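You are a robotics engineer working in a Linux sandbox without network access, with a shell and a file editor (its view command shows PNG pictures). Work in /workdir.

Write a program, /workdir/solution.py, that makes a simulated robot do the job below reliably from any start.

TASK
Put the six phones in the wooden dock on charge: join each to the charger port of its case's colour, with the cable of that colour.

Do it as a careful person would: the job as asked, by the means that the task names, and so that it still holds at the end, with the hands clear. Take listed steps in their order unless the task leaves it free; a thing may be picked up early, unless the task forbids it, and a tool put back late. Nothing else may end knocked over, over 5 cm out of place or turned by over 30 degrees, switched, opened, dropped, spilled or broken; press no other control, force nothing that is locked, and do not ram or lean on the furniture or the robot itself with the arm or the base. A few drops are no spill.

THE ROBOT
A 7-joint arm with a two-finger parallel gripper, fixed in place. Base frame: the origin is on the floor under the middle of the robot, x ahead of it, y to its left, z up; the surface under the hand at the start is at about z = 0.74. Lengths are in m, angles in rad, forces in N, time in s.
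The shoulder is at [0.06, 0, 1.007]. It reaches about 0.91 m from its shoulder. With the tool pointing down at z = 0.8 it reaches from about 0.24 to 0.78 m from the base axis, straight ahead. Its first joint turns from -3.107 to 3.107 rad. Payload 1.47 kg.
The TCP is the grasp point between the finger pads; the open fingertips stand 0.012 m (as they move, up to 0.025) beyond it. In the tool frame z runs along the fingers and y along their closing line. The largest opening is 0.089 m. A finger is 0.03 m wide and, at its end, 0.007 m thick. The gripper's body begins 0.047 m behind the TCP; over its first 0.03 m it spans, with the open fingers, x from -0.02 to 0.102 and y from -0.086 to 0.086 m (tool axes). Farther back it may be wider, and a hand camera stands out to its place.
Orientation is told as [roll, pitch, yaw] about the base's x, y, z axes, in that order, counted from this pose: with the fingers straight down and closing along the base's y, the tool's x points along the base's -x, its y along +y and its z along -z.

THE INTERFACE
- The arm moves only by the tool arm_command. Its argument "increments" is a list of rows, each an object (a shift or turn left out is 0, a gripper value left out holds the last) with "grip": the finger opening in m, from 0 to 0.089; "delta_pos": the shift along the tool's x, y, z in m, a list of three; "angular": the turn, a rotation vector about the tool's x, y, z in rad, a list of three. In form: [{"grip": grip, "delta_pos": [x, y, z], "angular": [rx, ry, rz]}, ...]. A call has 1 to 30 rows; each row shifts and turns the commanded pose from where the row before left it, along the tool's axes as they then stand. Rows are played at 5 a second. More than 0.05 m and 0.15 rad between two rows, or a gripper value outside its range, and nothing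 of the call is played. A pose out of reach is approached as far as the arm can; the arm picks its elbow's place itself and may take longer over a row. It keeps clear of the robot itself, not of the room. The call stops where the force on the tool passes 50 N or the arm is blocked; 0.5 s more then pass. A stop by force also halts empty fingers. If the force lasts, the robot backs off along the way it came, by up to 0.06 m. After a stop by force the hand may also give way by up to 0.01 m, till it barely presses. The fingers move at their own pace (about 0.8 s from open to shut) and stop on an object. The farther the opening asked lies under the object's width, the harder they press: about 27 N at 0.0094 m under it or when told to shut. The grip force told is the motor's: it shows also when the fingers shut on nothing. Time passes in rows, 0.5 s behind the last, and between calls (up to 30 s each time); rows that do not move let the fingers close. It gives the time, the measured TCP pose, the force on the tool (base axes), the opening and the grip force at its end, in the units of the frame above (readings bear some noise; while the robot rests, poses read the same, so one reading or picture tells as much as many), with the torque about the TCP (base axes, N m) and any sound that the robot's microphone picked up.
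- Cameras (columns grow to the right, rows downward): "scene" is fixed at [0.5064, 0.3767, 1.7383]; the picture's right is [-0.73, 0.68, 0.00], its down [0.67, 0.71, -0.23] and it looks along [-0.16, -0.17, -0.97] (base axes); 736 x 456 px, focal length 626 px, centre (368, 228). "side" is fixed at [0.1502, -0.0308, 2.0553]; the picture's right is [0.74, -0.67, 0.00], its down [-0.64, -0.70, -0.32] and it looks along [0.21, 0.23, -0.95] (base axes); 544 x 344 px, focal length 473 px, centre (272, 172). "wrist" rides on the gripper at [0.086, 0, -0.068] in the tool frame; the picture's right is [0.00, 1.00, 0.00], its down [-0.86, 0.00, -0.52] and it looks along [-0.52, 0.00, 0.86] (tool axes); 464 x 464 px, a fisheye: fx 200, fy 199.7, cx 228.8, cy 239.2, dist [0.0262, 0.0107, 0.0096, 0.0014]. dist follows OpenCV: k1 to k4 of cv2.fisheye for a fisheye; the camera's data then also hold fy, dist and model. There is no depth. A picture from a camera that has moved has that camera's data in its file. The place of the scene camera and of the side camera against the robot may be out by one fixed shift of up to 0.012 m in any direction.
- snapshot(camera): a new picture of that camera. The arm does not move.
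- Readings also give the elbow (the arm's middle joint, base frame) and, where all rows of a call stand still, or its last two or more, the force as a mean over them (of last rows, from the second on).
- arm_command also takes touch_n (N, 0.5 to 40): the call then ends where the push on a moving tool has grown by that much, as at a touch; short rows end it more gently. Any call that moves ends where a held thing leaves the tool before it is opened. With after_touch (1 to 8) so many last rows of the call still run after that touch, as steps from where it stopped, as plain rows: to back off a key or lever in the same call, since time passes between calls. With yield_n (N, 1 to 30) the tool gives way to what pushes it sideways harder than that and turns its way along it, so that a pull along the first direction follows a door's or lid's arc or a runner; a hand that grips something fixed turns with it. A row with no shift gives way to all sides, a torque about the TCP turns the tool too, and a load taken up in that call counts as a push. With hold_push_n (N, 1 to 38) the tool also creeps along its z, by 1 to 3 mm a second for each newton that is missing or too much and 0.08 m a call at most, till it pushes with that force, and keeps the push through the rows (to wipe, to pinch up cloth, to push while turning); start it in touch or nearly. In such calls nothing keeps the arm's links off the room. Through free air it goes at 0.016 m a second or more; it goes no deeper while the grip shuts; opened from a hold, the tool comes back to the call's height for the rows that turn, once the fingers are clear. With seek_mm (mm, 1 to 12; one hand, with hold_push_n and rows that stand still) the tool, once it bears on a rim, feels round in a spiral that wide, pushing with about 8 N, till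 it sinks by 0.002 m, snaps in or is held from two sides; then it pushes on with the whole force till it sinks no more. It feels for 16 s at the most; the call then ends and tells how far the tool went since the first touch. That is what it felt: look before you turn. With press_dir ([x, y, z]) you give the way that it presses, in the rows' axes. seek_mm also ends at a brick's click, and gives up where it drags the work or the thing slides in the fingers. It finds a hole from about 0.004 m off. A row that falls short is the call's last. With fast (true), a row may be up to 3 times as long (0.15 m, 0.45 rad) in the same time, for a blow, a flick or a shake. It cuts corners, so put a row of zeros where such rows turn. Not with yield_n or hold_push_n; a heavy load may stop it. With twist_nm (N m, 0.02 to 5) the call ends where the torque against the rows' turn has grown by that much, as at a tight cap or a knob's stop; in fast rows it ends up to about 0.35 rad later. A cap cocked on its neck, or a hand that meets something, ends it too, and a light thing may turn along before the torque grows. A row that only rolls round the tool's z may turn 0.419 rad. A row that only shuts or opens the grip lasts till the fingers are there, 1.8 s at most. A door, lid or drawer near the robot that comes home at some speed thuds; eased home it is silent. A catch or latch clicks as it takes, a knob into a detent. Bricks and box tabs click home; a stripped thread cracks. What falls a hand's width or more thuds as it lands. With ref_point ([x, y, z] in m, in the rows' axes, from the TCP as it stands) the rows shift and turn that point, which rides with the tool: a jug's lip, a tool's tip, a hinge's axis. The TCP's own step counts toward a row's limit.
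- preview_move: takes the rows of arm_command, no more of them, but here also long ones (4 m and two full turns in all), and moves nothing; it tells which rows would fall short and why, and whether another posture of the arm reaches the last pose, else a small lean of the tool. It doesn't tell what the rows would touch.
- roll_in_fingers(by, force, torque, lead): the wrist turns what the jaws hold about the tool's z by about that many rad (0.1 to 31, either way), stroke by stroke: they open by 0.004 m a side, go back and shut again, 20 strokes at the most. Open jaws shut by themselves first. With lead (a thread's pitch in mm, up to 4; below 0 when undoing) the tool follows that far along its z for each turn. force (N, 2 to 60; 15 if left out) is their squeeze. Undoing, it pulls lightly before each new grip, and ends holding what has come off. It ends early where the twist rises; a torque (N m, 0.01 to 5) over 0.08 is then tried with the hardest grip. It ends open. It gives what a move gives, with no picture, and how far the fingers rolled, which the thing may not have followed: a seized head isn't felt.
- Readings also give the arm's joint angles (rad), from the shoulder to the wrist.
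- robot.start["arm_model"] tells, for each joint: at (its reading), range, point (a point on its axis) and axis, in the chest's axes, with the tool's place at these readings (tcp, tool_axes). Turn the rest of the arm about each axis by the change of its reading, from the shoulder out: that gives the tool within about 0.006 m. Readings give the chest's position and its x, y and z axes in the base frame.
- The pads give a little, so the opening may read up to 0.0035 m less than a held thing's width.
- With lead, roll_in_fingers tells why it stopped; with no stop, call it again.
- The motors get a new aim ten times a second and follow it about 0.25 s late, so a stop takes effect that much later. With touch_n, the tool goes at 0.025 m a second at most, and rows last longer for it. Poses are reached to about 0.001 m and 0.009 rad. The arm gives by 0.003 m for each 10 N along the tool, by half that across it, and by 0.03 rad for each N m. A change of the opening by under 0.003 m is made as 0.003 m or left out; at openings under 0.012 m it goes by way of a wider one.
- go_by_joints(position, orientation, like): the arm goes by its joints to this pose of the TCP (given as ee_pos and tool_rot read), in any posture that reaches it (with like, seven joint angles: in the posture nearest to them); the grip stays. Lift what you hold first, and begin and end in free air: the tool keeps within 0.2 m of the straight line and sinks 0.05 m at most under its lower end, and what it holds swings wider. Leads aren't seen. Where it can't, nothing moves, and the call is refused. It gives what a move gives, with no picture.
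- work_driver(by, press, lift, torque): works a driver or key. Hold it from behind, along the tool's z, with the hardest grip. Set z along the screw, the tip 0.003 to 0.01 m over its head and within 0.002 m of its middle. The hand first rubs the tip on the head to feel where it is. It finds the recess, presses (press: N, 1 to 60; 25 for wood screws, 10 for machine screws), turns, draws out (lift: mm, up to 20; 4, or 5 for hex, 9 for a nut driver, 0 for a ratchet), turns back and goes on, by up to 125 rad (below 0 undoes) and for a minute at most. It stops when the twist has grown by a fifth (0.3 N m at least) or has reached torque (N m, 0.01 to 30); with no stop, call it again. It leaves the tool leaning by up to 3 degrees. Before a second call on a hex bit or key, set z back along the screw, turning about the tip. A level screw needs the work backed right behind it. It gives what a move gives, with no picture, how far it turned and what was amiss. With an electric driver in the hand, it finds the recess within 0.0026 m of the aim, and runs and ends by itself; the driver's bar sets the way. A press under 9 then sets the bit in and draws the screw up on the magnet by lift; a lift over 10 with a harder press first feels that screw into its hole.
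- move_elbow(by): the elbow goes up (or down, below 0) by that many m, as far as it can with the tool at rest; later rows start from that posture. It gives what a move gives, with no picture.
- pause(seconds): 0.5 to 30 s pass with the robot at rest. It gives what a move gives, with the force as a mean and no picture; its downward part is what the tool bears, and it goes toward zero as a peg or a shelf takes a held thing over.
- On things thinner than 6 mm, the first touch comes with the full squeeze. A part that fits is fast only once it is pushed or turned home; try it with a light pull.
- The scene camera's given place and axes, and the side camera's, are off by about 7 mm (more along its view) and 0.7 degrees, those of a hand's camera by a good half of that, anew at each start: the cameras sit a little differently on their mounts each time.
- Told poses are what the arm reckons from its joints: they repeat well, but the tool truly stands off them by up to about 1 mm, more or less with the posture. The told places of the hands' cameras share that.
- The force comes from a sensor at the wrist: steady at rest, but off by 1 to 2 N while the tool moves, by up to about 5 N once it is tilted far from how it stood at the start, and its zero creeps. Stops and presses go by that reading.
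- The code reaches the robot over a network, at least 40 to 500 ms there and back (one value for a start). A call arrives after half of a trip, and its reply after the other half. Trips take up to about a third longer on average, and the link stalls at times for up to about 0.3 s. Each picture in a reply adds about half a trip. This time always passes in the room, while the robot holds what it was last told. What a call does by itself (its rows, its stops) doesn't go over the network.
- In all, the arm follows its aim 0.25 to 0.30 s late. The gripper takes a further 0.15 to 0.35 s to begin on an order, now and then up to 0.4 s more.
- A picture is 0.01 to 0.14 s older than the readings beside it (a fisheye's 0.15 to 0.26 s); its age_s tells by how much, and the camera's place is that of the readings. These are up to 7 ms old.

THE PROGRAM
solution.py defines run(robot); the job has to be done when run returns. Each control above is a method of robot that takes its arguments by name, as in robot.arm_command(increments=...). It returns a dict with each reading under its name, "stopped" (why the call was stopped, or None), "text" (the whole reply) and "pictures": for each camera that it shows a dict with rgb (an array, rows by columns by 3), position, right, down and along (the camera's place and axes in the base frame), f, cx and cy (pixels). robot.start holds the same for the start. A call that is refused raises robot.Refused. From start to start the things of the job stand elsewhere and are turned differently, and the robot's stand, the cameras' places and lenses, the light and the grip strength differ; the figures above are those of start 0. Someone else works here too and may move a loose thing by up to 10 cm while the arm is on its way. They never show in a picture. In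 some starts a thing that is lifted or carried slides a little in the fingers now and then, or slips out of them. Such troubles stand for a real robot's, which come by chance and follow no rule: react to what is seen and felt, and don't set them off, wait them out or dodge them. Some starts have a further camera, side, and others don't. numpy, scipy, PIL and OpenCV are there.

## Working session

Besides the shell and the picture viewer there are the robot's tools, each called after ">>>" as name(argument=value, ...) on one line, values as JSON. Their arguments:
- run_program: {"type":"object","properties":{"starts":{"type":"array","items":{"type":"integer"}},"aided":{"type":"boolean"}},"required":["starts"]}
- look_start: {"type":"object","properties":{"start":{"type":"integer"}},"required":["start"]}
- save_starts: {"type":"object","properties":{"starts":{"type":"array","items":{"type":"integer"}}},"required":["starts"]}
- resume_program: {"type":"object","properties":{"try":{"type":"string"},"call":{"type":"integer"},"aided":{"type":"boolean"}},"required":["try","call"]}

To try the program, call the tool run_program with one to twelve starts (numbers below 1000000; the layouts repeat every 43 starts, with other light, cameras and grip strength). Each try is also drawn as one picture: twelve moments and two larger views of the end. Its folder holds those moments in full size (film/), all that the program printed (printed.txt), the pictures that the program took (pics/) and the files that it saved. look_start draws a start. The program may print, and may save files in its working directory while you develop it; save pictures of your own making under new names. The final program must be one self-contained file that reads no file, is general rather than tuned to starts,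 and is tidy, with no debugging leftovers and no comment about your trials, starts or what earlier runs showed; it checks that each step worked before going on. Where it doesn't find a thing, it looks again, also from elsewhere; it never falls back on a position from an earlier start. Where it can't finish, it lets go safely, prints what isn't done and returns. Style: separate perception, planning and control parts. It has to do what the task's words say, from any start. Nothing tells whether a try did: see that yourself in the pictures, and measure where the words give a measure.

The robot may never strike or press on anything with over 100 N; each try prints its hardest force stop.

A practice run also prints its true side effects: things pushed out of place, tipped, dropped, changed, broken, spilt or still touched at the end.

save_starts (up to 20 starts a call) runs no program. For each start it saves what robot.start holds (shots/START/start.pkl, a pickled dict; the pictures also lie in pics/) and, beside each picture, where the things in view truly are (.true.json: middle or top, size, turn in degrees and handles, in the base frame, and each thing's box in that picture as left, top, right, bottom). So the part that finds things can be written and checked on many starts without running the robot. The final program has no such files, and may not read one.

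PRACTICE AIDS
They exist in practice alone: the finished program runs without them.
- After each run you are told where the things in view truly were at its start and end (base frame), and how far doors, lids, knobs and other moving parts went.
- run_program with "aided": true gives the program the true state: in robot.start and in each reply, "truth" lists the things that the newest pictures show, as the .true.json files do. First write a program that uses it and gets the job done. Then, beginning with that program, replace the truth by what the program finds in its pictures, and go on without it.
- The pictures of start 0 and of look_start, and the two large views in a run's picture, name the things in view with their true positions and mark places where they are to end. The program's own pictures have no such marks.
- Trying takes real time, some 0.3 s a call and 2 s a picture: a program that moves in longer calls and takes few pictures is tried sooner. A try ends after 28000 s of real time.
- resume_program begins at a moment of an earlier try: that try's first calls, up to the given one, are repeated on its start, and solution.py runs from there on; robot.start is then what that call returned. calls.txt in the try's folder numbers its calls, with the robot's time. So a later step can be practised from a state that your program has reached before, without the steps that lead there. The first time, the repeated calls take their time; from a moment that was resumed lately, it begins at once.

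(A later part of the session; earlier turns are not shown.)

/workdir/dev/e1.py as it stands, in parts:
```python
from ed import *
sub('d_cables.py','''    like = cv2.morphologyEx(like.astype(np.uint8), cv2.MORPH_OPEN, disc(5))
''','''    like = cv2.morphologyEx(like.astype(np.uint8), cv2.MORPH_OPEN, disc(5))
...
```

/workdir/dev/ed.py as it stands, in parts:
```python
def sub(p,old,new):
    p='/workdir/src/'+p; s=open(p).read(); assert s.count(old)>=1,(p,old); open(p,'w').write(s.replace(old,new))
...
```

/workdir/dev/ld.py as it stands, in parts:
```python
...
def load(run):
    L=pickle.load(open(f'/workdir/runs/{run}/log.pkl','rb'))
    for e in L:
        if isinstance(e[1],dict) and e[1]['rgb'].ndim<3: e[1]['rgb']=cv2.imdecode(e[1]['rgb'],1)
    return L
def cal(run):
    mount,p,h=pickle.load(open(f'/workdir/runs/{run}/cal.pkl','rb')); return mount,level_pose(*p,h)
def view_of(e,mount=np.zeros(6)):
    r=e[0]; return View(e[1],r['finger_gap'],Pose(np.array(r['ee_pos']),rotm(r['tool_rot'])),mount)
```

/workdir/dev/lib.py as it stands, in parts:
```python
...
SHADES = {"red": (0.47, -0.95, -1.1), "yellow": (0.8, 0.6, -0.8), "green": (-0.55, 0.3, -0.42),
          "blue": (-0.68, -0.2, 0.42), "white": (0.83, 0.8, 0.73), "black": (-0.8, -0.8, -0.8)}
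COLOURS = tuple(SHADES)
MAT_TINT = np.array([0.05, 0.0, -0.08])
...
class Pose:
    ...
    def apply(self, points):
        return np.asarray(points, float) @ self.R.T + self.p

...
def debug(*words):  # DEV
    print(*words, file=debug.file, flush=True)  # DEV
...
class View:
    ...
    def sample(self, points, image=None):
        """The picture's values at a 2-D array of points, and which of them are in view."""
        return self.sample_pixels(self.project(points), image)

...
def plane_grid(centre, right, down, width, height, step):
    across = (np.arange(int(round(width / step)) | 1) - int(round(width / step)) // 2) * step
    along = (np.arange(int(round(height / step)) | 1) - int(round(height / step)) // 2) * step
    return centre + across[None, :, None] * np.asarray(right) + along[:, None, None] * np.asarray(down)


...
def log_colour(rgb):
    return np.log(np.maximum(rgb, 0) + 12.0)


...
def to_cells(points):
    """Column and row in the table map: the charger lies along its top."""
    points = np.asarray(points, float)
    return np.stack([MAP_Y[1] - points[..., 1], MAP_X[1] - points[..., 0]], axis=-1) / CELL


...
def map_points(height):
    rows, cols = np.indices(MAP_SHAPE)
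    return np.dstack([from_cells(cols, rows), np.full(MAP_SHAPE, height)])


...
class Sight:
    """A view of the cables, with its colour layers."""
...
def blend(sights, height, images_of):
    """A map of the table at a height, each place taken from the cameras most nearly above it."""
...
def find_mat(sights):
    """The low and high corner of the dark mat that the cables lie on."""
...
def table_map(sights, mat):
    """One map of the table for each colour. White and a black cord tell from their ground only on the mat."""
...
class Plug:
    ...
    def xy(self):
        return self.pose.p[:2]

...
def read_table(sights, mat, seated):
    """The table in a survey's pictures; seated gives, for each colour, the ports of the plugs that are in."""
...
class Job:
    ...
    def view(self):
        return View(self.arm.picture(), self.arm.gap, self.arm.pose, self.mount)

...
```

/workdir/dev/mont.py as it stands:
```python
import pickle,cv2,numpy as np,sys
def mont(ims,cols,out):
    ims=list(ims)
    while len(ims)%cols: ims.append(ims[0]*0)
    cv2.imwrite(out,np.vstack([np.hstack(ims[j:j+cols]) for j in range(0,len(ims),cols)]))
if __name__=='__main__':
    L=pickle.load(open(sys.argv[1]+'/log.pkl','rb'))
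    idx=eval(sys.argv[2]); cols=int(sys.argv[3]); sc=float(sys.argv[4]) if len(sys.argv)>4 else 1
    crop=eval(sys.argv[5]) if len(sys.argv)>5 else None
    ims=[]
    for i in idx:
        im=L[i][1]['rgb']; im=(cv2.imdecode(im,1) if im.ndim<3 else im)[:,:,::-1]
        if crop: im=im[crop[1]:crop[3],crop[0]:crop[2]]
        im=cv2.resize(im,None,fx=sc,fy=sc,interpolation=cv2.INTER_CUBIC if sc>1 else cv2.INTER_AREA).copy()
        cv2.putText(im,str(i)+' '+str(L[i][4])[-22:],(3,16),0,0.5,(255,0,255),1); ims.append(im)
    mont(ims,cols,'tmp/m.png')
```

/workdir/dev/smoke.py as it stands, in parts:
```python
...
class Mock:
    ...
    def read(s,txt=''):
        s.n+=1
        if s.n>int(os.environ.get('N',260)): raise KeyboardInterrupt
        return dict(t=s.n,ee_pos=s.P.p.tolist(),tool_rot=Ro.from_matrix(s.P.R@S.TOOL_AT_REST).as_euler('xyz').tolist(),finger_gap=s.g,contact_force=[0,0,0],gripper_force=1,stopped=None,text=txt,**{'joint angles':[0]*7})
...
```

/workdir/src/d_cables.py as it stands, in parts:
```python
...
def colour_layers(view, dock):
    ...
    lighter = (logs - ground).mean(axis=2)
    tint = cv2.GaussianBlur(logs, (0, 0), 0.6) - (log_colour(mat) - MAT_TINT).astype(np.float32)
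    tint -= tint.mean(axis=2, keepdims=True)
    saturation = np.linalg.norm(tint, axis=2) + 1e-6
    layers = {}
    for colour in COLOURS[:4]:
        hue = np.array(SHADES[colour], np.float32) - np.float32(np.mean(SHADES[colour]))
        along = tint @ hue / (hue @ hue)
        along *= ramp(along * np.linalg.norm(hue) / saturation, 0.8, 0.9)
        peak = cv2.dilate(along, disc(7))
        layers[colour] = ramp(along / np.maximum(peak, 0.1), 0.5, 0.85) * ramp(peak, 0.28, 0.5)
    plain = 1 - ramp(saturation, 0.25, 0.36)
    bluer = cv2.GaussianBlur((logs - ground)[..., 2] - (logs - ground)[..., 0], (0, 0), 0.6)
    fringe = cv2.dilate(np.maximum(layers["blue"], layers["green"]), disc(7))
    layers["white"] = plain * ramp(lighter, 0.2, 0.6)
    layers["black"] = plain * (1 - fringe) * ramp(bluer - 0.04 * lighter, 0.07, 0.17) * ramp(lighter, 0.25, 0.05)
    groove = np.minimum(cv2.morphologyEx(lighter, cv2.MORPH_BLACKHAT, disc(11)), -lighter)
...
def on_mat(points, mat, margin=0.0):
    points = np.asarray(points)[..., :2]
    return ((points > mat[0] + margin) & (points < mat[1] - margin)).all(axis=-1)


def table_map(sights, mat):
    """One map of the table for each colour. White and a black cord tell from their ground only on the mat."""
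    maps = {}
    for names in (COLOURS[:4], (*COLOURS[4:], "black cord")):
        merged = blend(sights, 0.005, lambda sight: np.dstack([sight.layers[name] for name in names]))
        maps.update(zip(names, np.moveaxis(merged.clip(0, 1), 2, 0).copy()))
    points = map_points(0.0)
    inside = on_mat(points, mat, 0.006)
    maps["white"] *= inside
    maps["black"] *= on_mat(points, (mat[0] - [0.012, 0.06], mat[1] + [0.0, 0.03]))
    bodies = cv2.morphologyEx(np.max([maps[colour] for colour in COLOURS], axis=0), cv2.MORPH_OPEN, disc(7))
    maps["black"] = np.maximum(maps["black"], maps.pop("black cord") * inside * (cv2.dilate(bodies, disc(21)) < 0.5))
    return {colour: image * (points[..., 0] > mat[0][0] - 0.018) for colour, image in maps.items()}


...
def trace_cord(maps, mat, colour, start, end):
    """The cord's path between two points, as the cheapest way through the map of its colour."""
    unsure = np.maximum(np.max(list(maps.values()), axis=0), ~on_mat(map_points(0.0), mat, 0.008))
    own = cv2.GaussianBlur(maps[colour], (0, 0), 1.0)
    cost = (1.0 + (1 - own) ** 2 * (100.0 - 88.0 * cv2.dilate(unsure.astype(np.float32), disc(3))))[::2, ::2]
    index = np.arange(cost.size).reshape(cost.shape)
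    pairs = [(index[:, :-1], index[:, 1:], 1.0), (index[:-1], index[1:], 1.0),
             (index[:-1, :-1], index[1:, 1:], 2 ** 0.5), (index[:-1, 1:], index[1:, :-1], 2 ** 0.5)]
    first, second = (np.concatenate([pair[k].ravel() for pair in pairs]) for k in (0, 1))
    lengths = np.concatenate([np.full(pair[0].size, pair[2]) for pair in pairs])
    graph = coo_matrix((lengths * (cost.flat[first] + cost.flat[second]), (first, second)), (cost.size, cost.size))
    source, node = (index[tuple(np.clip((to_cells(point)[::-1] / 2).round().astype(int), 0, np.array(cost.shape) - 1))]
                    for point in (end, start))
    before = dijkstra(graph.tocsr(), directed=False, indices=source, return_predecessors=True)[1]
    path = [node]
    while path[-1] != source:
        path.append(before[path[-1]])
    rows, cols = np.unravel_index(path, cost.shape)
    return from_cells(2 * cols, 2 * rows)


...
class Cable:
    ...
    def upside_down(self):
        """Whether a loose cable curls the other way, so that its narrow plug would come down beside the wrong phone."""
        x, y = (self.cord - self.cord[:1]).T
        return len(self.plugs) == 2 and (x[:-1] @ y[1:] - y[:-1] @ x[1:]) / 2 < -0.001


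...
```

```bash
cd /workdir && cat src/g_job.py
```

```text
# ======================================================================================
# Control: the job
# ======================================================================================

TRAVEL_HEIGHT = 0.11
HANG_HEIGHT = 0.265
CARRY_HEIGHT = 0.335
HANG_AHEAD = np.array([0.042, -0.004])
PROBES = [(0.0, 0.0), (0.001, 0.0), (-0.001, 0.0), (0.0, 0.0025), (0.0, -0.0025), (0.0, 0.005),
          (0.001, 0.0025), (-0.001, 0.0025), (0.002, 0.0), (-0.002, 0.0)]
PUSH_STAGE = 0.0025
PUSH_LIMIT = 18.0
RIM_FORCE = 11.0
SIDE_GIVE = 0.0002
HOME_WITHIN = {WIDE: 0.0035, NARROW: 0.005}
MOST_STEPS = 45


@dataclass
class Hold:
    """A plug in the fingers: the hand's pose in its frame, and the opening that it was taken with."""
    plug: Plug
    grip: Pose
    gap: float


class Job:
    def __init__(self, robot):
        self.arm = Arm(robot)
        self.mount = np.zeros(6)
        self.dock = None
        self.mat = None
        self.ports = {}
        self.hold = None
        self.side_errors = []
        self.records = {colour: Record() for colour in COLOURS}

    # ---------------------------------------------------------------- looking

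    def view(self):
        return View(self.arm.picture(), self.arm.gap, self.arm.pose, self.mount)

    def view_from(self, hand, grip=None):
        self.arm.move(leaned(self.dock @ hand), rest=3, grip=grip)
        return self.view()

    def locate_dock(self):
        """Find the charger from high up, then calibrate the camera on it from close by."""
        lookouts = ((0.25, 0.38, 0.4), (0.6, 0.42, 0.8), (-0.2, 0.4, 0.0), (0.2, 0.5, 0.4), (1.1, 0.42, 1.2),
                    (-0.7, 0.42, -0.7))
        for attempt, (bearing, radius, heading) in enumerate(lookouts):
            self.arm.unfold(hand_pose(*(SHOULDER[:2] + radius * unit(bearing)), TABLE_Z + 0.29, heading, 0.3))
            self.dock = find_dock(self.view(), 0.9)
            change = 0.012 * (attempt % 3)
            ahead = hand_pose(-0.12 - 2 * change, -0.225 + change, 0.25, 0.0, 0.3)
            if self.dock is None or not within_reach(self.dock @ ahead):
                continue
            overview = self.view_from(ahead)
            self.dock = find_dock(overview, 0.7)
            if self.dock is not None and self.calibrate(*read_labels(overview, self.dock), change):
                return True
        return False

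    def calibrate(self, labels, grey, change):
        stations = ([(y, 1.9, 0.0) for y in (-0.42, -0.24, -0.06)] + [(y, 0.0, 0.45) for y in (-0.09, -0.4)]
                    + [(y, -1.9, 0.0) for y in (-0.41, -0.23, -0.05)])
        views = [self.view_from(hand_pose(-0.07 - change, y + change, 0.095, heading, tilt), grip=0.02)
                 for y, heading, tilt in stations]
        label_names = name_colours(labels - grey)[0]
        result = calibrate(views, self.dock, label_names)
        if result is None:
            return False
        self.mount, dock = result
        self.dock = level_pose(*dock.p[:2], TABLE_Z, dock.heading)
        case_names = case_colours(views, dock, label_names)
        for colour in COLOURS:
            self.ports[colour, WIDE] = in_bay(CHARGER_PORT, label_names.index(colour))
            self.ports[colour, NARROW] = in_bay(PHONE_PORT, case_names.index(colour))
        return True

    def ports_in_use(self, colour):
        return {shape: self.ports[colour, shape] for shape in self.records[colour].seated}

    def survey(self):
        """Map the table from above; where a plug does not show, look again from other places."""
        seated = {colour: self.ports_in_use(colour) for colour in COLOURS}
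        self.arm.rise(TABLE_Z + TRAVEL_HEIGHT)
        sights = []
        for x, stops in ((-0.18, [0.0, -0.175, -0.35, -0.525]), (-0.23, [0.07, -0.09, -0.26, -0.43, -0.59])):
            if self.dock.inverse().apply(self.arm.aim.p)[1] < np.mean(stops):
                stops.reverse()
            self.arm.move(leaned(self.dock @ hand_pose(x, stops[0], 0.15)), grip=0.089)
            self.arm.unfold(self.arm.aim)
            sights += [Sight(self.view_from(hand_pose(x, y, 0.15)), self.dock) for y in stops]
            self.mat = find_mat(sights)
            table = read_table(sights, self.mat, seated)
            if all(len(table.cables[colour].plugs) + len(seated[colour]) == 2 for colour in COLOURS):
                break
            debug("Trouble: unseen", [c for c in COLOURS if len(table.cables[c].plugs) + len(seated[c]) != 2])  # DEV
        return table

    def inspect(self, colour, shape, places):
        """Measure a plug in two close views of each place where it may lie. None unless it is found lying flat."""
        seated = self.ports_in_use(colour)
        for place in places:
            self.arm.rise(TABLE_Z + TRAVEL_HEIGHT - 0.025)
            sights = [Sight(self.view_from(hand_pose(min(place[0], -0.045) - 0.075, place[1] + side, 0.085), grip=0.026), self.dock)
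                      for side in (0.05, -0.05)]
            found = find_plugs(near(table_map(sights, self.mat), place, 0.075), colour, seated)
            guess = min(found.values(), key=lambda plug: np.linalg.norm(plug.xy - place), default=None)
            if guess is None:
                debug("no plug")  # DEV
                continue
            plug = measure_plug(sights, guess, [kind for kind in SHAPES if kind not in seated])
            debug("plug", colour, plug.shape.name, (plug.pose.p * 1000).round(1), "h %.0f p %.0f r %.0f" % tuple(np.degrees([plug.pose.heading, plug.pitch, plug.roll])), round(plug.score, 2))  # DEV
            if plug.shape is shape:
                lies_flat = abs(plug.roll) < 0.7 and plug.pose.p[2] < 0.017
                return Plug(colour, shape, resting_pose(plug)) if plug.score > 0.7 and lies_flat else None
        return None

    def inspect_cord(self, stretch):
        """Find a stretch of cord again, from right above it."""
        self.arm.rise(TABLE_Z + TRAVEL_HEIGHT - 0.025)
        sight = Sight(self.view_from(hand_pose(stretch.xy[0] - 0.086, stretch.xy[1], 0.085), grip=0.026), self.dock)
        maps = table_map([sight], self.mat)
        found = cord_handle(maps, stretch.colour, stretch.xy, 0.03, [stretch.point(0.1)[:2]])
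        debug("plug", stretch.colour, "cord", ((found or stretch).pose.p * 1000).round(1), "h %.0f p 0 r 0" % np.degrees((found or stretch).pose.heading), int(bool(found)))  # DEV
        return found

    def seat_gaps(self, colour):
        """For both ports of a colour, how far the plug stands back from its seat; None where there is none."""
        self.arm.rise(TABLE_Z + TRAVEL_HEIGHT)
        y = np.mean([self.ports[colour, shape][1] for shape in SHAPES])
        view = self.view_from(hand_pose(-0.11, y, 0.11), grip=0.026)
        return {shape: drawn_out(view, self.dock @ seat_of(self.ports, colour, shape), colour, shape) for shape in SHAPES}

    # ---------------------------------------------------------------- handling plugs

    def shifted(self, hand, x=0.0, y=0.0, z=0.0):
        """A pose of the hand, shifted along the dock's axes."""
        return hand.shifted(self.dock.R @ [x, y, z])

    def holding(self, hold):
        return abs(self.arm.gap - hold.gap) < 0.002

    def hold_is_true(self, hold):
        """Whether a plug still sits in the fingers much as it was taken."""
        plug = hold.plug
        pose = self.arm.pose @ hold.grip.inverse()
        return self.holding(hold) and (plug.shape is CORD or not has_slid(self.view(), pose, plug.colour, plug.shape))

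    def take(self, plug, goals):
        """Grip a plug by its sides. None, with the hand open and up, where that fails."""
        arm, shape = self.arm, plug.shape
        grip, taking = plan_grip(shape, self.dock @ plug.pose, [self.dock @ goal for goal in goals])
        debug("grip", (grip.p * 1000).round(1), turn_vector(grip.R.T @ hand_pose(0, 0, 0).R).round(2), taking.R[:, 2].round(2))  # DEV
        arm.rise(taking.p[2] + 0.075)
        arm.move(taking.shifted([0, 0, 0.075]), grip=shape.width + 0.009)
        arm.settle(taking.shifted([0, 0, 0.04]))
        if arm.move(taking.shifted([0, 0, 0.008]), step=0.005, touch_n=5.0):
            arm.move(taking, step=0.002, touch_n=5.0, rest=1)
        if 0.0015 < arm.pose.p[2] - taking.p[2] < 0.004:
            arm.move(arm.pose.shifted([0, 0, 0.0005]), rest=1)
        short = arm.pose.p[2] - taking.p[2]
        if short < 0.0045:
            arm.set_grip(0.0)
            debug("grip force", arm.reading["gripper_force"], round(short * 1000, 1))  # DEV
            if not arm.reading["stopped"] and abs(arm.gap - shape.width) < 0.0014:
                self.hold = Hold(plug, grip.shifted([0, 0, short]), arm.gap)
                return self.hold
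        debug("take failed", arm.gap)  # DEV
        self.let_go(shape.width)
        return None

    def let_go(self, width):
        self.hold = None
        self.arm.set_grip(max(width, min(self.arm.gap, width + 0.005)) + 0.008)
        self.arm.rise(self.arm.aim.p[2] + 0.02, step=0.01)
        self.arm.rise(TABLE_Z + TRAVEL_HEIGHT)

    def hand_at(self, hold, x, y, z, heading=0.0):
        """The hand's pose that puts a held plug at a place, pitched up where the reach demands it."""
        for raised in np.arange(0.0, 0.9, 0.03):
            hand = self.dock @ Pose(np.array([x, y, z]), about_z(heading) @ turn([0.0, -raised, 0.0])) @ hold.grip
            if within_reach(hand):
                return hand
        return leaned(self.dock @ level_pose(x, y, z, heading) @ hold.grip)

    def carry(self, hold, place, drag):
        """Lift a cable clear by a plug, and lower it so that the other plug comes to lie beside place."""
        arm, plug = self.arm, hold.plug
        heading = plug.pose.heading
        over = np.clip(plug.xy + 0.04 * unit(heading), [-0.2, -np.inf], [-0.07, np.inf])
        above = place + HANG_AHEAD - [0.0, drag]
        return (arm.move(self.shifted(arm.aim, x=-0.006, z=0.025), step=0.0125)
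                and arm.move(self.hand_at(hold, *over, CARRY_HEIGHT, heading), eased=True, step=0.04)
                and arm.move(self.hand_at(hold, min(above[0], -0.07), above[1], CARRY_HEIGHT), eased=True, step=0.03)
                and arm.move(self.hand_at(hold, *above, HANG_HEIGHT), eased=True, step=0.02, rest=5)
                and arm.move(self.hand_at(hold, *above, HANG_HEIGHT - 0.035), step=0.008)
                and arm.move(self.hand_at(hold, place[0] - 0.028, place[1], 0.07), step=0.016, rest=2))

    def bring_round(self, hold, place):
        """Bring the plug of a cable whose other end is in to a place, over whatever is plugged in."""
        arm, plug = self.arm, hold.plug
        height = PHONE_PORT[2] + (0.0 if abs(plug.xy[1] - place[1]) < 0.03 else 0.025)
        return (arm.move(self.shifted(arm.aim, x=-0.006, z=0.025), step=0.0125)
                and arm.move(self.hand_at(hold, min(plug.xy[0], -0.035), plug.xy[1], height, plug.pose.heading),
                             self.hand_at(hold, place[0] - 0.05, place[1], height), step=0.02, rest=2))

    def lay_down(self, hold, place, clearance):
        """Set a held plug on the table and let go of it."""
        height = hold.plug.shape.height / 2
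        self.arm.move(self.hand_at(hold, *place, height + 0.03), step=0.016)
        self.arm.move(self.hand_at(hold, *place, height + clearance), step=0.003, touch_n=3.0)
        self.let_go(hold.plug.shape.width)

    def give_up(self, hold):
        """Free the hand. A plug that is still held may sit askew, so it is let go a little above the table."""
        if self.holding(hold):
            here = (self.dock.inverse() @ self.arm.pose @ hold.grip.inverse()).p
            place = [min(here[0] - 0.015, -0.045), here[1]]
            self.arm.move(self.hand_at(hold, *place, here[2]), step=0.008)
            self.lay_down(hold, place, clearance=0.015)
        else:
            self.let_go(hold.plug.shape.width)

    def free_hand(self):
        self.arm.aim = self.arm.pose
        if self.hold:
            self.give_up(self.hold)

    # ---------------------------------------------------------------- pushing plugs home

    def press(self, line, travel, probing):
        """Push toward the dock in stages, along a line and then giving way to side forces, and take the load off.

        Returns "home" at a snap, else "inside" where the hand got on under load, else "stopped" or "free".
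        """
        arm, inward = self.arm, self.dock.R[:, 0]
        at_rest, push, gained, outcome = arm.force, 0.0, 0.0, "free"
        for stage in range(round(travel / PUSH_STAGE)):
            before, loaded = arm.pose.p, push > 2.5
            aside = SIDE_GIVE * (arm.force - at_rest) if loaded else 0.6 * (line.p - before) * (stage < 2)
            moved = arm.move(arm.aim.shifted(aside + (PUSH_STAGE - aside @ inward) * inward), step=0.0015, rest=2)
            push = (at_rest - arm.force) @ inward
            gained += loaded * (arm.pose.p - before) @ inward
            if push > 2.5:
                outcome = "inside" if gained > 0.001 else "stopped"
            if arm.heard("snap"):
                outcome = "home"
            if outcome == "home" or not moved or push > (RIM_FORCE if probing and outcome == "stopped" else PUSH_LIMIT):
                break
        debug("press", outcome, round(push, 1), round(gained * 1000, 1))  # DEV
        arm.move(arm.pose, step=0.004, rest=1)
        return "stopped" if outcome == "inside" and gained < 0.0015 else outcome

    def insert(self, hold):
        """Push a held plug into its port. Where it meets the rim, try to all sides; a tip that is low also points low."""
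        arm, shape = self.arm, hold.plug.shape
        seat = seat_of(self.ports, hold.plug.colour, shape)
        tip = Pose(np.array([shape.length / 2 + shape.tip_length, 0.0, 0.0]), np.eye(3))

        def hand_for(x, y=0.0, z=0.0):
            place = self.ports[hold.plug.colour, shape] + [x, y + np.median(self.side_errors or [0.0]), z]
            return self.dock @ Pose(place, turn([0.0, -np.clip(40.0 * z, -0.1, 0.15), 0.0])) @ tip.inverse() @ hold.grip

        if not arm.move(hand_for(-0.024 if shape is NARROW else -0.014), step=0.02):
            return "free"
        for y, z in PROBES:
            start = hand_for(-0.004, y, z)
            if not (arm.settle(start, step=0.004) and self.holding(hold)):
                return "free"
            outcome = self.press(start, shape.tip_length + 0.019, probing=True)
            if outcome != "stopped":
                break
            arm.move(self.shifted(arm.aim, x=-0.006), step=0.003)
        if outcome == "home" and shape is WIDE:
            error = (self.dock.inverse() @ arm.pose @ hold.grip.inverse()).p - seat.p
            self.side_errors.append(np.clip(error[1], -0.001, 0.001))
        return outcome

    def push_home(self, colour, shape):
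        """Take a plug in its port anew and push on it. True once it snaps home, or proves to be home already."""
        seat, has_snapped = seat_of(self.ports, colour, shape), shape in self.records[colour].seated
        for _ in range(3):
            out = self.seat_gaps(colour)[shape]
            if out is None and not has_snapped:
                break
            out = out or 0.0
            hold = self.take(Plug(colour, shape, seat.shifted([-out - 0.004, 0.0, 0.0])), [seat])
            if not hold:
                break
            start = self.arm.pose
            outcome = self.press(start, out + 0.015, probing=False)
            unmoved = outcome != "home" and np.linalg.norm(self.arm.pose.p - start.p) < 0.002
            if outcome == "free" or (unmoved and not has_snapped and out > HOME_WITHIN[shape]):
                self.give_up(hold)
                break
            self.let_go(shape.width)
            if outcome == "home" or unmoved:
                return True
        return False

    def plug_in(self, hold):
        """Push a held plug home and let go of it; one that finds no way in is laid down for another try."""
        colour, shape = hold.plug.colour, hold.plug.shape
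        outcome = self.insert(hold)
        if outcome in ("home", "inside"):
            self.let_go(shape.width)
        else:
            self.give_up(hold)
        home = outcome == "home" or (outcome == "inside" and self.push_home(colour, shape))
        if home:
            self.records[colour].seated.add(shape)
        return home

    # ---------------------------------------------------------------- the steps

    def move_cable(self, hold, place, drag=0.0):
        """Bring a held plug close to a place, with the rest of its cable laid out where that is loose."""
        record = self.records[hold.plug.colour]
        if record.seated:
            arrived = self.bring_round(hold, place)
        else:
            record.moves += 1
            record.faults.clear()
            record.tried.clear()
            arrived = self.carry(hold, place, drag)
        if arrived and self.hold_is_true(hold):
            return True
        self.give_up(hold)
        return False

    def pull_out(self, plug):
        """Draw a wide plug out of the charger, unless its cable turns out to be in at the other end."""
        record = self.records[plug.colour]
        self.check_seats([plug.colour])
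        hold = record.seated == {WIDE} and self.take(plug, [plug.pose])
        if hold:
            self.arm.move(self.shifted(self.arm.aim, x=-0.024), step=0.003)
            record.seated.clear()
        else:
            record.moves += 1
        return hold

    def park(self, step, places):
        colour, shape = step.handle.colour, step.handle.shape
        if step.kind == "unplug":
            hold = self.pull_out(step.handle)
        else:
            handle = self.inspect_cord(step.handle) if shape is CORD else self.inspect(colour, shape, places)
            hold = handle and self.take(handle, [])
        if not (hold and self.move_cable(hold, step.place, step.drag)):
            return False
        if shape is CORD:
            self.lay_down(hold, step.place - [0.03, 0.0], clearance=0.006)
        else:
            self.lay_down(hold, step.place, clearance=0.0005)
        return True

    def join(self, colour, shape, places):
        seat = seat_of(self.ports, colour, shape)
        plug = self.inspect(colour, shape, places)
        hold = plug and self.take(plug, [seat])
        return hold and self.move_cable(hold, seat.p[:2]) and self.plug_in(hold)

    def perform(self, step, table):
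        """Carry out a step; after a wide plug comes its narrow one. A failure is noted for the next plan."""
        colour, shape = step.handle.colour, step.handle.shape
        record = self.records[colour]
        plugs = sorted(table.cables[colour].plugs.values(), key=lambda plug: plug.shape is not shape)
        places = [plug.xy for plug in plugs]
        done = False
        try:
            if step.kind != "join":
                done = self.park(step, places)
            elif self.join(colour, shape, places):
                shape, landing = NARROW, seat_of(self.ports, colour, WIDE).p[:2] - SPREAD - [0.015, 0.0]
                done = NARROW in record.seated or self.join(colour, NARROW, [landing])
        except (self.arm.robot.Refused, ValueError, cv2.error) as error:
            print(f"A step with the {colour} cable was broken off: {error}")
            debug("ERR", __import__("traceback").format_exc())  # DEV
            self.free_hand()
        if not done:
            record.faults[shape] += 1
            record.tried.append(step.handle.xy)
            self.check_seats([colour])

    def check_seats(self, colours):
        """Look at the ports of these colours, push on every plug that is in doubt, and correct the records."""
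        for colour in sorted(colours, key=lambda colour: self.ports[colour, WIDE][1]):
            seated = self.records[colour].seated
            for shape, out in self.seat_gaps(colour).items():
                as_recorded = out is not None and out < HOME_WITHIN[shape] if shape in seated else out is None
                if not as_recorded:
                    (seated.add if self.push_home(colour, shape) else seated.discard)(shape)

    # ---------------------------------------------------------------- the whole job

    def missing(self):
        return [f"{colour} {shape.name}" for colour in COLOURS for shape in SHAPES if shape not in self.records[colour].seated]

    def work(self):
        if not self.locate_dock():
            print("The charger was not found.")
            return
        for _ in range(MOST_STEPS):
            table = self.survey() if self.missing() else None
            step = table and choose_step(table, self.ports, self.records)
            if step:
                debug("STEP", step.kind, step.handle.colour, step.handle.shape.name, step.handle.xy.round(3), step.place, step.drag, table.cables[step.handle.colour].upside_down)  # DEV
                self.perform(step, table)
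            else:
                missing = self.missing()
                self.check_seats(COLOURS)
                if self.missing() == missing or not self.missing():
                    return


def run(robot):
    job = Job(robot)
    try:
        job.work()
    except (robot.Refused, ValueError, cv2.error) as error:
        print(f"The job was broken off: {error}")
        debug("ERR", __import__("traceback").format_exc())  # DEV
    job.free_hand()
    job.arm.rise(TABLE_Z + 0.2)
    missing = job.missing()
    print(f"Not done. These plugs are not in: {', '.join(missing)}." if missing else "All six phones are on charge.")
```

```bash
cd /workdir && cat dev/t23.py dev/wrap.py dev/x3.py dev/x4.py dev/build.sh dev/fin.sh dev/smoke.py dev/t20.py; ls; ls dev
```

```text
# mat, plug count and handedness in the surveys of many runs
from ld import *
import lib,re,os
from multiprocessing import Pool
def one(run):
    lib.debug.file=open('/dev/null','w')
    try: L=load(run); mount,dock=cal(run)
    except Exception: return ''
    P={int(m[2]):int(m[1]) for m in re.finditer(r'#(\d+) pic(\d+)',open(f'../runs/{run}/log.txt').read())}
    al=[i for i,e in enumerate(L) if len(e)>4 and e[4].endswith('survey')]; out=run
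    for k in list(range(0,len(al)-3,4))[:int(sys.argv[2])]:
        S=[Sight(view_of(L[i],mount),dock) for i in al[k:k+4]]; mat=find_mat(S)
        if abs(np.array(mat)-[[-.253,-.564],[-.018,.06]]).max()>0.008: out+=f' MAT{P[al[k]]}{np.round(mat,3).tolist()}'
        if k==0:
            T=read_table(S,mat,{c:{} for c in COLOURS})
            for c,cb in T.cables.items():
                x,y=(cb.cord-cb.cord[:1]).T; a=(x[:-1]@y[1:]-y[:-1]@x[1:])/2
                if len(cb.plugs)<2 or a<0.002 or min(p.score for p in cb.plugs.values())<0.62: out+=f' {c} {[round(p.score,2) for p in cb.plugs.values()]} {a:.4f}'
    return out if out!=run else ''
runs=[r for r in sorted(os.listdir('../runs')) if re.match(sys.argv[1],r)]
with Pool(2) as p: print(len(runs)); print('\n'.join(filter(None,p.map(one,runs))))

# ---- development proxy
import pickle as _pk, time as _tm
class _Proxy:
    SKIP=('t','ee_pos','tool_rot','contact_force','ft_torque','finger_gap','gripper_force','joint angles','elbow','chest position','chest axes',"joints allow a turn about the tool's z of")
    def __init__(s,r): s.r=r; s.start=r.start; s.Refused=r.Refused; s.n=0; s.pics=[]; s.last=r.start; s.job=None
    def __getattr__(s,name):
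        def call(**k):
            import inspect as _i
            who='/'.join(f.function for f in _i.stack(0)[1:7][::-1] if f.function not in ('play','move','view','picture','work','run','perform','<listcomp>','_run','wrapped','view_from','<module>','_run_code','_run_module_as_main'))
            l=getattr(s.r,name)(**k); s.n+=1; d=s.job and s.job.dock
            if name=='snapshot':
                pic=dict(l['pictures'][k['camera']]); pic['rgb']=cv2.imencode('.png',pic['rgb'])[1]
                s.pics.append(({q:s.last[q] for q in ('ee_pos','tool_rot','finger_gap')},pic,l.get('truth'),k['camera'],who))
                debug(f'#{s.n} pic{len(s.pics)-1} {who}'); return l
            s.last=l; p=np.array(l['ee_pos']); F=np.array(l['contact_force'])
            if d: p=d.inverse().apply(p); F=F@d.R
            ex=[x[:150] for x in l['text'].split('\n') if x.split(':')[0] not in s.SKIP+('stops so far',) and 'mean' not in x]
            debug(f"#{s.n} {who} n{len(k.get('increments',[]))} t{l['t']} p{(p*1000).round(1).tolist()} F{F.round(1).tolist()} g{l['finger_gap']} j{l['joint angles'][2]}",ex or '')
            return l
        return call
_run=run
_Job=Job
def run(robot):
    global Job
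    np.set_printoptions(linewidth=250,suppress=True)
    debug.file=open('log.txt','w'); P=_Proxy(robot)
    class Job(_Job):
        def __init__(s,r): super().__init__(r); P.job=s
    try: (globals().get('experiment') or _run)(P)
    finally:
        _pk.dump(P.pics,open('log.pkl','wb')); j=P.job
        if j and j.dock: _pk.dump((j.mount,j.dock.p,j.dock.heading),open('cal.pkl','wb'))

# ---- deliberate drops, to practise recovery
_plain=_Proxy.__getattr__
def _dropping(s,name):
    call=_plain(s,name)
    def wrapped(**k):
        import inspect as _i
        fs=[f.function for f in _i.stack(0)[1:6]]
        if 'rng' not in s.__dict__: s.rng=np.random.default_rng(int(s.start['pictures']['wrist']['rgb'].sum())); s.drops=0
        rows=k.get('increments',[])
        if name=='arm_command' and s.drops<2 and ('carry' in fs or 'bring_round' in fs) and s.rng.random()<len(rows)*(0.008 if 'carry' in fs else 0.012):
            j=int(s.rng.integers(len(rows))); rows=[dict(r) for r in rows[:j+3]]; rows[max(j-1,0)]['grip']=0.024
            l=dict(call(increments=rows+[{}]*2*(len(rows)<28))); s.drops+=1; debug('DROP',s.n); l['stopped']='dropped'; return l
        return call(**k)
    return wrapped
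_Proxy.__getattr__=_dropping

# ---- make the planner use the cord and the narrow plug once each
_survey=_Job.survey
def _forcing(s):
    if s.mat is None:
        a,b=np.random.default_rng(int(s.arm.robot.start['pictures']['wrist']['rgb'].sum())+1).permutation(6)[:2]
        s.records[COLOURS[a]].faults[WIDE]=2
        s.records[COLOURS[b]].faults.update({WIDE:3,CORD:2})
    return _survey(s)
_Job.survey=_forcing
#!/bin/bash
# usage: build.sh [extra dev files]
cd /workdir; cat src/[a-z]_*.py > dev/lib.py; cat dev/lib.py "$@" > solution.py
#!/bin/bash
# the final file: no DEV lines
cd /workdir; cat src/[a-z]_*.py | grep -v '# DEV$' | python3 -c "
import sys,re
s=sys.stdin.read(); s=re.sub(r'\n+(# ={20,}\n# )',r'\n\n\n\1',s); s=re.sub(r'\n{4,}','\n\n\n',s); print(s.rstrip())" > solution.py
# undefined names + a run against a kinematic mock that replays logged pictures
import sys,dis,builtins,types,importlib.util,os,time
os.chdir('/workdir/tmp'); sys.path.insert(0,'/workdir/dev')
spec=importlib.util.spec_from_file_location('sol','/workdir/solution.py'); S=importlib.util.module_from_spec(spec); sys.modules['sol']=S; spec.loader.exec_module(S)
used=set()
def walk(c):
    for i in dis.get_instructions(c):
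        if i.opname in('LOAD_GLOBAL','LOAD_NAME'):
            used.add(i.argval)
            if i.opname=='LOAD_GLOBAL' and not hasattr(S,i.argval) and not hasattr(builtins,i.argval): print('UNDEFINED',i.argval,c.co_name)
    for k in c.co_consts:
        if isinstance(k,types.CodeType): walk(k)
walk(compile(open('/workdir/solution.py').read(),'s','exec'))
print('unused',[n for n in vars(S) if n not in used and not n.startswith('__')])
from ld import load,cal,rotm
import numpy as np
from scipy.spatial.transform import Rotation as Ro
L=load(sys.argv[1] if len(sys.argv)>1 else '017_start1'); rng=np.random.default_rng(0)
class Mock:
    class Refused(Exception): pass
    def __init__(s): s.P=S.hand_pose(.1,.37,1.05); s.g=0.089; s.n=0; s.start=s.read(); s.start['pictures']={'wrist':L[0][1]}
    def read(s,txt=''):
        s.n+=1
        if s.n>int(os.environ.get('N',260)): raise KeyboardInterrupt
        return dict(t=s.n,ee_pos=s.P.p.tolist(),tool_rot=Ro.from_matrix(s.P.R@S.TOOL_AT_REST).as_euler('xyz').tolist(),finger_gap=s.g,contact_force=[0,0,0],gripper_force=1,stopped=None,text=txt,**{'joint angles':[0]*7})
    def go_by_joints(s,position,orientation,like): s.P=S.Pose(np.array(position),rotm(orientation)); return s.read()
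    def arm_command(s,increments,**k):
        assert 1<=len(increments)<=30
        for r in increments:
            d,a=np.array(r.get('delta_pos',[0,0,0.])),np.array(r.get('angular',[0,0,0.])); assert np.linalg.norm(d)<=.05 and np.linalg.norm(a)<=.15
            s.P=s.P@S.Pose(d,S.turn(a))
            if 'grip' in r: assert 0<=r['grip']<=.089; s.g=r['grip'] if r['grip'] else s.g-0.009
        return s.read('heard: snap' if rng.random()<.3 else '')
    def snapshot(s,camera):
        e=min((e for e in L if e[3]=='wrist'),key=lambda e:np.linalg.norm(np.array(e[0]['ee_pos'])-s.P.p)+0.1*np.linalg.norm(rotm(e[0]['tool_rot'])-s.P.R))
        return dict(s.read(),pictures={'wrist':e[1]})
t=time.time()
try: S.run(Mock())
except KeyboardInterrupt: print('cut')
print(time.time()-t)
# t20.py colour run:call ... : map and colour layer
from ld import *
import lib,time,re
lib.debug.file=sys.stdout; ims=[]
col=sys.argv[1]
for a in sys.argv[2:]:
    run,call=a.split(':'); L=load(run); mount,dock=cal(run)
    P={int(m[2]):int(m[1]) for m in re.finditer(r'#(\d+) pic(\d+)',open(f'../runs/{run}/log.txt').read())}
    al=[i for i,e in enumerate(L) if e[4].endswith('survey')]
    mat=find_mat([Sight(view_of(L[i],mount),dock) for i in al[:4]])
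    k=next(j for j in range(0,len(al),4) if P[al[j+3]]>=int(call)); S=[Sight(view_of(L[i],mount),dock) for i in al[k:k+4]]
    M=table_map(S,mat)
    im=(255*(blend(S,0.005,lambda s:s.view.rgb).clip(0,255)/255)**0.7).astype(np.uint8)[:,:,::-1].copy()
    ims+= [im[:300],np.dstack([(M[col]*255).astype(np.uint8)]*3)[:300]]
    print(mat)
mont(ims,2,'../tmp/m.png')
dev
pics
runs
shots
solution.py
src
start0
tmp
ba1.py
ba2.py
base.py
build.sh
c1.py
c2.py
c3.py
c4.py
e1.py
ed.py
fin.sh
geo.py
ld.py
lg.sh
lib.py
mont.py
p1.py
pin.py
pk.py
sm.py
smoke.py
t1.py
t10.py
t11.py
t12.py
t13.py
t14.py
t15.py
t16.py
t17.py
t18.py
t19.py
t2.py
t20.py
t21.py
t22.py
t23.py
t3.py
t4.py
t5.py
t6.py
t7.py
t8.py
t9.py
v1.py
wrap.py
x1.py
x2.py
x3.py
x4.py
```

```bash
cd /workdir/dev && bash build.sh dev/wrap.py && python3 t20.py blue 020_start34:0 019_start15:0 && cat ld.py ed.py
```

```text
(array([-0.253, -0.564]), array([-0.018,  0.063]))
(array([-0.253, -0.564]), array([-0.018,  0.059]))
import sys,pickle,numpy as np
sys.path.insert(0,'/workdir/dev')
from lib import *
from base import rotm
from mont import mont
def load(run):
    L=pickle.load(open(f'/workdir/runs/{run}/log.pkl','rb'))
    for e in L:
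        if isinstance(e[1],dict) and e[1]['rgb'].ndim<3: e[1]['rgb']=cv2.imdecode(e[1]['rgb'],1)
    return L
def cal(run):
    mount,p,h=pickle.load(open(f'/workdir/runs/{run}/cal.pkl','rb')); return mount,level_pose(*p,h)
def view_of(e,mount=np.zeros(6)):
    r=e[0]; return View(e[1],r['finger_gap'],Pose(np.array(r['ee_pos']),rotm(r['tool_rot'])),mount)
def sub(p,old,new):
    p='/workdir/src/'+p; s=open(p).read(); assert s.count(old)>=1,(p,old); open(p,'w').write(s.replace(old,new))
def cut(p,a,b,new):
    p='/workdir/src/'+p; s=open(p).read(); i=s.index(a); j=s.index(b,i) if b else len(s); open(p,'w').write(s[:i]+new+s[j:])
```

View /workdir/tmp/m.png

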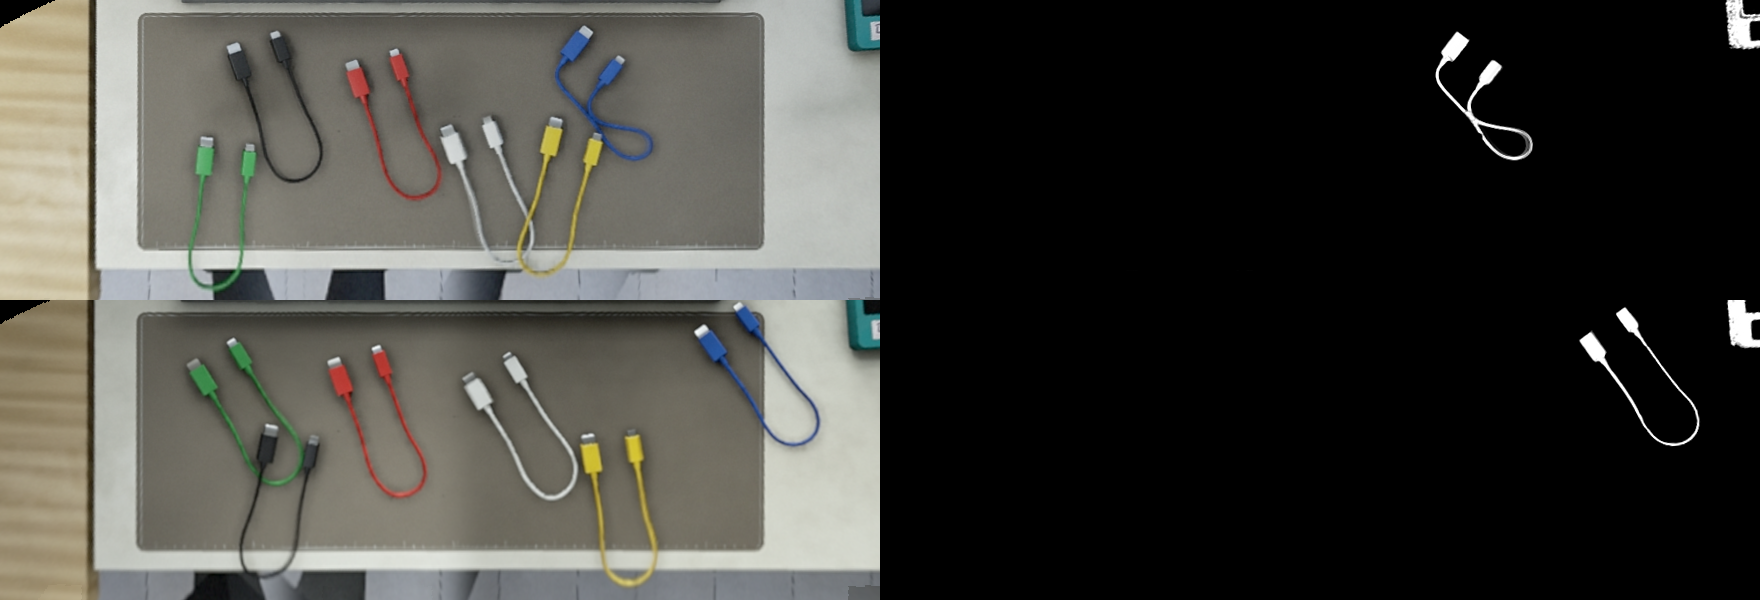

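```bash
cd /workdir/dev && cat > t24.py <<'E'
# t24.py colour run:call ... : plugs and traced cord
from ld import *
import lib,time,re
lib.debug.file=sys.stdout; ims=[]
for a in sys.argv[1:]:
    run,call=a.split(':'); L=load(run); mount,dock=cal(run)
    P={int(m[2]):int(m[1]) for m in re.finditer(r'#(\d+) pic(\d+)',open(f'../runs/{run}/log.txt').read())}
    al=[i for i,e in enumerate(L) if e[4].endswith('survey')]
    k=next(j for j in range(0,len(al),4) if P[al[j+3]]>=int(call)); S=[Sight(view_of(L[i],mount),dock) for i in al[k:k+4]]
    mat=find_mat(S); T=read_table(S,mat,{c:{} for c in COLOURS})
    im=(255*(blend(S,0.005,lambda s:s.view.rgb).clip(0,255)/255)**0.7).astype(np.uint8)[:,:,::-1].copy()
    for c,cb in T.cables.items():
        for p in cb.plugs.values():
            q=tuple(to_cells(p.xy).round().astype(int)); cv2.putText(im,c[:3]+p.shape.name[0].upper()+'%.2f'%p.score,q,0,0.4,(255,0,255),1)
        if len(cb.cord): cv2.polylines(im,[to_cells(cb.cord).round().astype(np.int32)],False,(255,0,255),1)
        print(run,c,cb.upside_down if len(cb.cord) else None,[(p.xy.round(3),round(p.score,2)) for p in cb.plugs.values()]) if c=='blue' else 0
    ims.append(im[:300])
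mont(ims,2,'../tmp/m.png')
E
python3 t24.py 020_start34:0 019_start15:0
```

```text
020_start34 blue True [(array([-0.046, -0.375]), 0.96), (array([-0.04, -0.66]), 0.64)]
019_start15 blue True [(array([-0.046, -0.512]), 0.95), (array([-0.02 , -0.547]), 0.9)]
```

View /workdir/tmp/m.png

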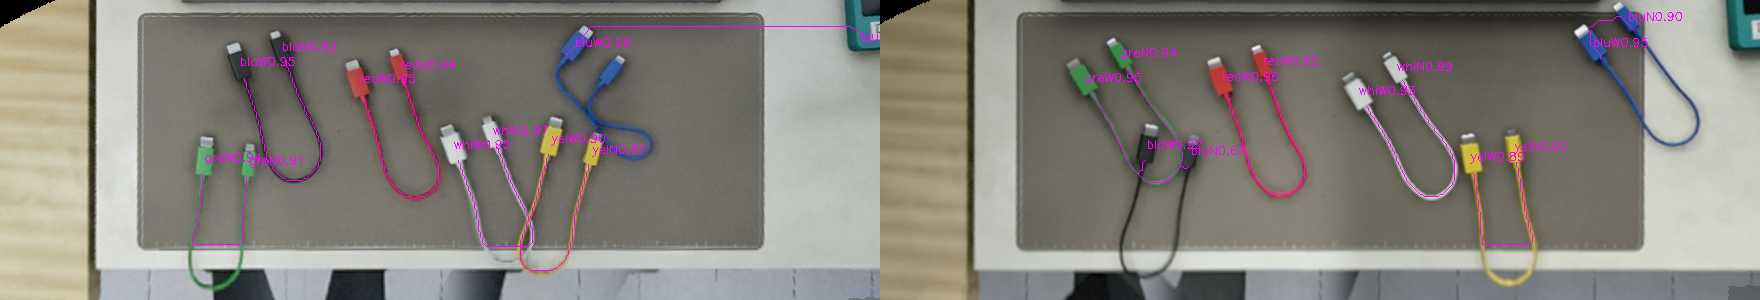

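```bash
cd /workdir/dev && cat > t25.py <<'E'
# hue angle of the teal phone and of the coloured plugs
from ld import *
import lib,re,os
from multiprocessing import Pool
def one(run):
    lib.debug.file=open('/dev/null','w')
    try: L=load(run); mount,dock=cal(run)
    except Exception: return None
    al=[i for i,e in enumerate(L) if len(e)>4 and e[4].endswith('survey')][:4]
    if len(al)<4: return None
    S=[Sight(view_of(L[i],mount),dock) for i in al]; mat=find_mat(S)
    def tint(s):
        view=s.view
        patch = plane_grid(np.array([-0.14, -0.26, 0.0]), [1, 0, 0], [0, 1, 0], 0.2, 0.56, 0.004)
        rgb, seen = view.sample(dock.apply(patch)); m=np.median(rgb[seen],axis=0)
        t=cv2.GaussianBlur(log_colour(view.rgb),(0,0),0.6)-(log_colour(m)-MAT_TINT).astype(np.float32); return t-t.mean(axis=2,keepdims=True)
    T=blend(S,0.005,tint); M=table_map(S,mat); pts=map_points(0)
    out=[]
    for c,reg in (('blue',pts[...,1]<-0.64),)+tuple((c,pts[...,1]>-0.62) for c in COLOURS[:4]):
        hue=np.array(SHADES[c])-np.mean(SHADES[c]); hue/=np.linalg.norm(hue)
        sel=reg&((M[c]>0.5) if not (reg[0,-1]) else (np.linalg.norm(T,axis=2)>0.5)&(T@hue>0.3))
        cs=(T[sel]@hue)/np.linalg.norm(T[sel],axis=1)
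        out.append(np.percentile(cs,[50,95] if reg[0,-1] else [5,50]) if sel.sum()>20 else [np.nan]*2)
    return np.ravel(out)
runs=[r for r in sorted(os.listdir('../runs')) if re.match(sys.argv[1],r)]
with Pool(2) as p: R=np.array([r for r in p.map(one,runs) if r is not None])
np.set_printoptions(precision=3,linewidth=200,suppress=True); print(len(R)); print('teal50 teal95 | r5 r50 y5 y50 g5 g50 b5 b50'); print(np.nanpercentile(R,[0,5,50,95,100],axis=0))
E
time python3 t25.py '0(15|16|17|19|20|21)'
```

```text
44
teal50 teal95 | r5 r50 y5 y50 g5 g50 b5 b50
[[0.844 0.851 0.997 0.999 0.97  0.998 0.966 0.984 0.981 0.996]
 [0.846 0.855 0.997 0.999 0.975 0.999 0.968 0.987 0.983 0.998]
 [0.851 0.863 0.998 0.999 0.989 1.    0.985 0.996 0.993 0.999]
 [0.857 0.872 0.999 1.    0.999 1.    0.99  0.997 0.998 1.   ]
 [0.859 0.877 0.999 1.    0.999 1.    0.991 0.998 0.999 1.   ]]
real	0m28.409s
user	0m50.667s
sys	0m3.039s
```

```bash
cd /workdir/dev && python3 - <<'E'
from ed import *
sub('d_cables.py','/ saturation, 0.8, 0.9)','/ saturation, 0.88, 0.94)')
sub('d_cables.py','''    unsure = np.maximum(np.max(list(maps.values()), axis=0), ~on_mat(map_points(0.0), mat, 0.008))
''','''    points = map_points(0.0)
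    unmapped = points[..., 0] < mat[0][0] - 0.016 if colour in COLOURS[:4] else ~on_mat(points, mat, 0.008)
    unsure = np.maximum(np.max(list(maps.values()), axis=0), unmapped)
''')
sub('d_cables.py','/ 2 < -0.001','/ 2 < -0.002')
E
bash build.sh dev/wrap.py; python3 t24.py 020_start34:0 019_start15:0; time python3 t23.py '0(12|15|16|17|19|20|21)' 1
```

```text
020_start34 blue False [(array([-0.046, -0.375]), 0.96), (array([-0.072, -0.41 ]), 0.92)]
019_start15 blue False [(array([-0.046, -0.512]), 0.95), (array([-0.02 , -0.547]), 0.9)]
54
012_start3 blue [0.8, 0.77] -0.0005
012_start8 green [0.95, 0.93] -0.0007
015_start3 blue [0.8, 0.8] -0.0005
017_start14 blue [0.88, 0.77] 0.0015
019_start15 black [0.92, 0.67] 0.0007
020_start29 green [0.93, 0.89] -0.0003
020_start34 blue [0.96, 0.92] 0.0012
021_start46 blue [0.73, 0.74] -0.0005
021_start48 green [0.93, 0.92] -0.0004
real	0m39.998s
user	1m16.578s
sys	0m1.832s
```

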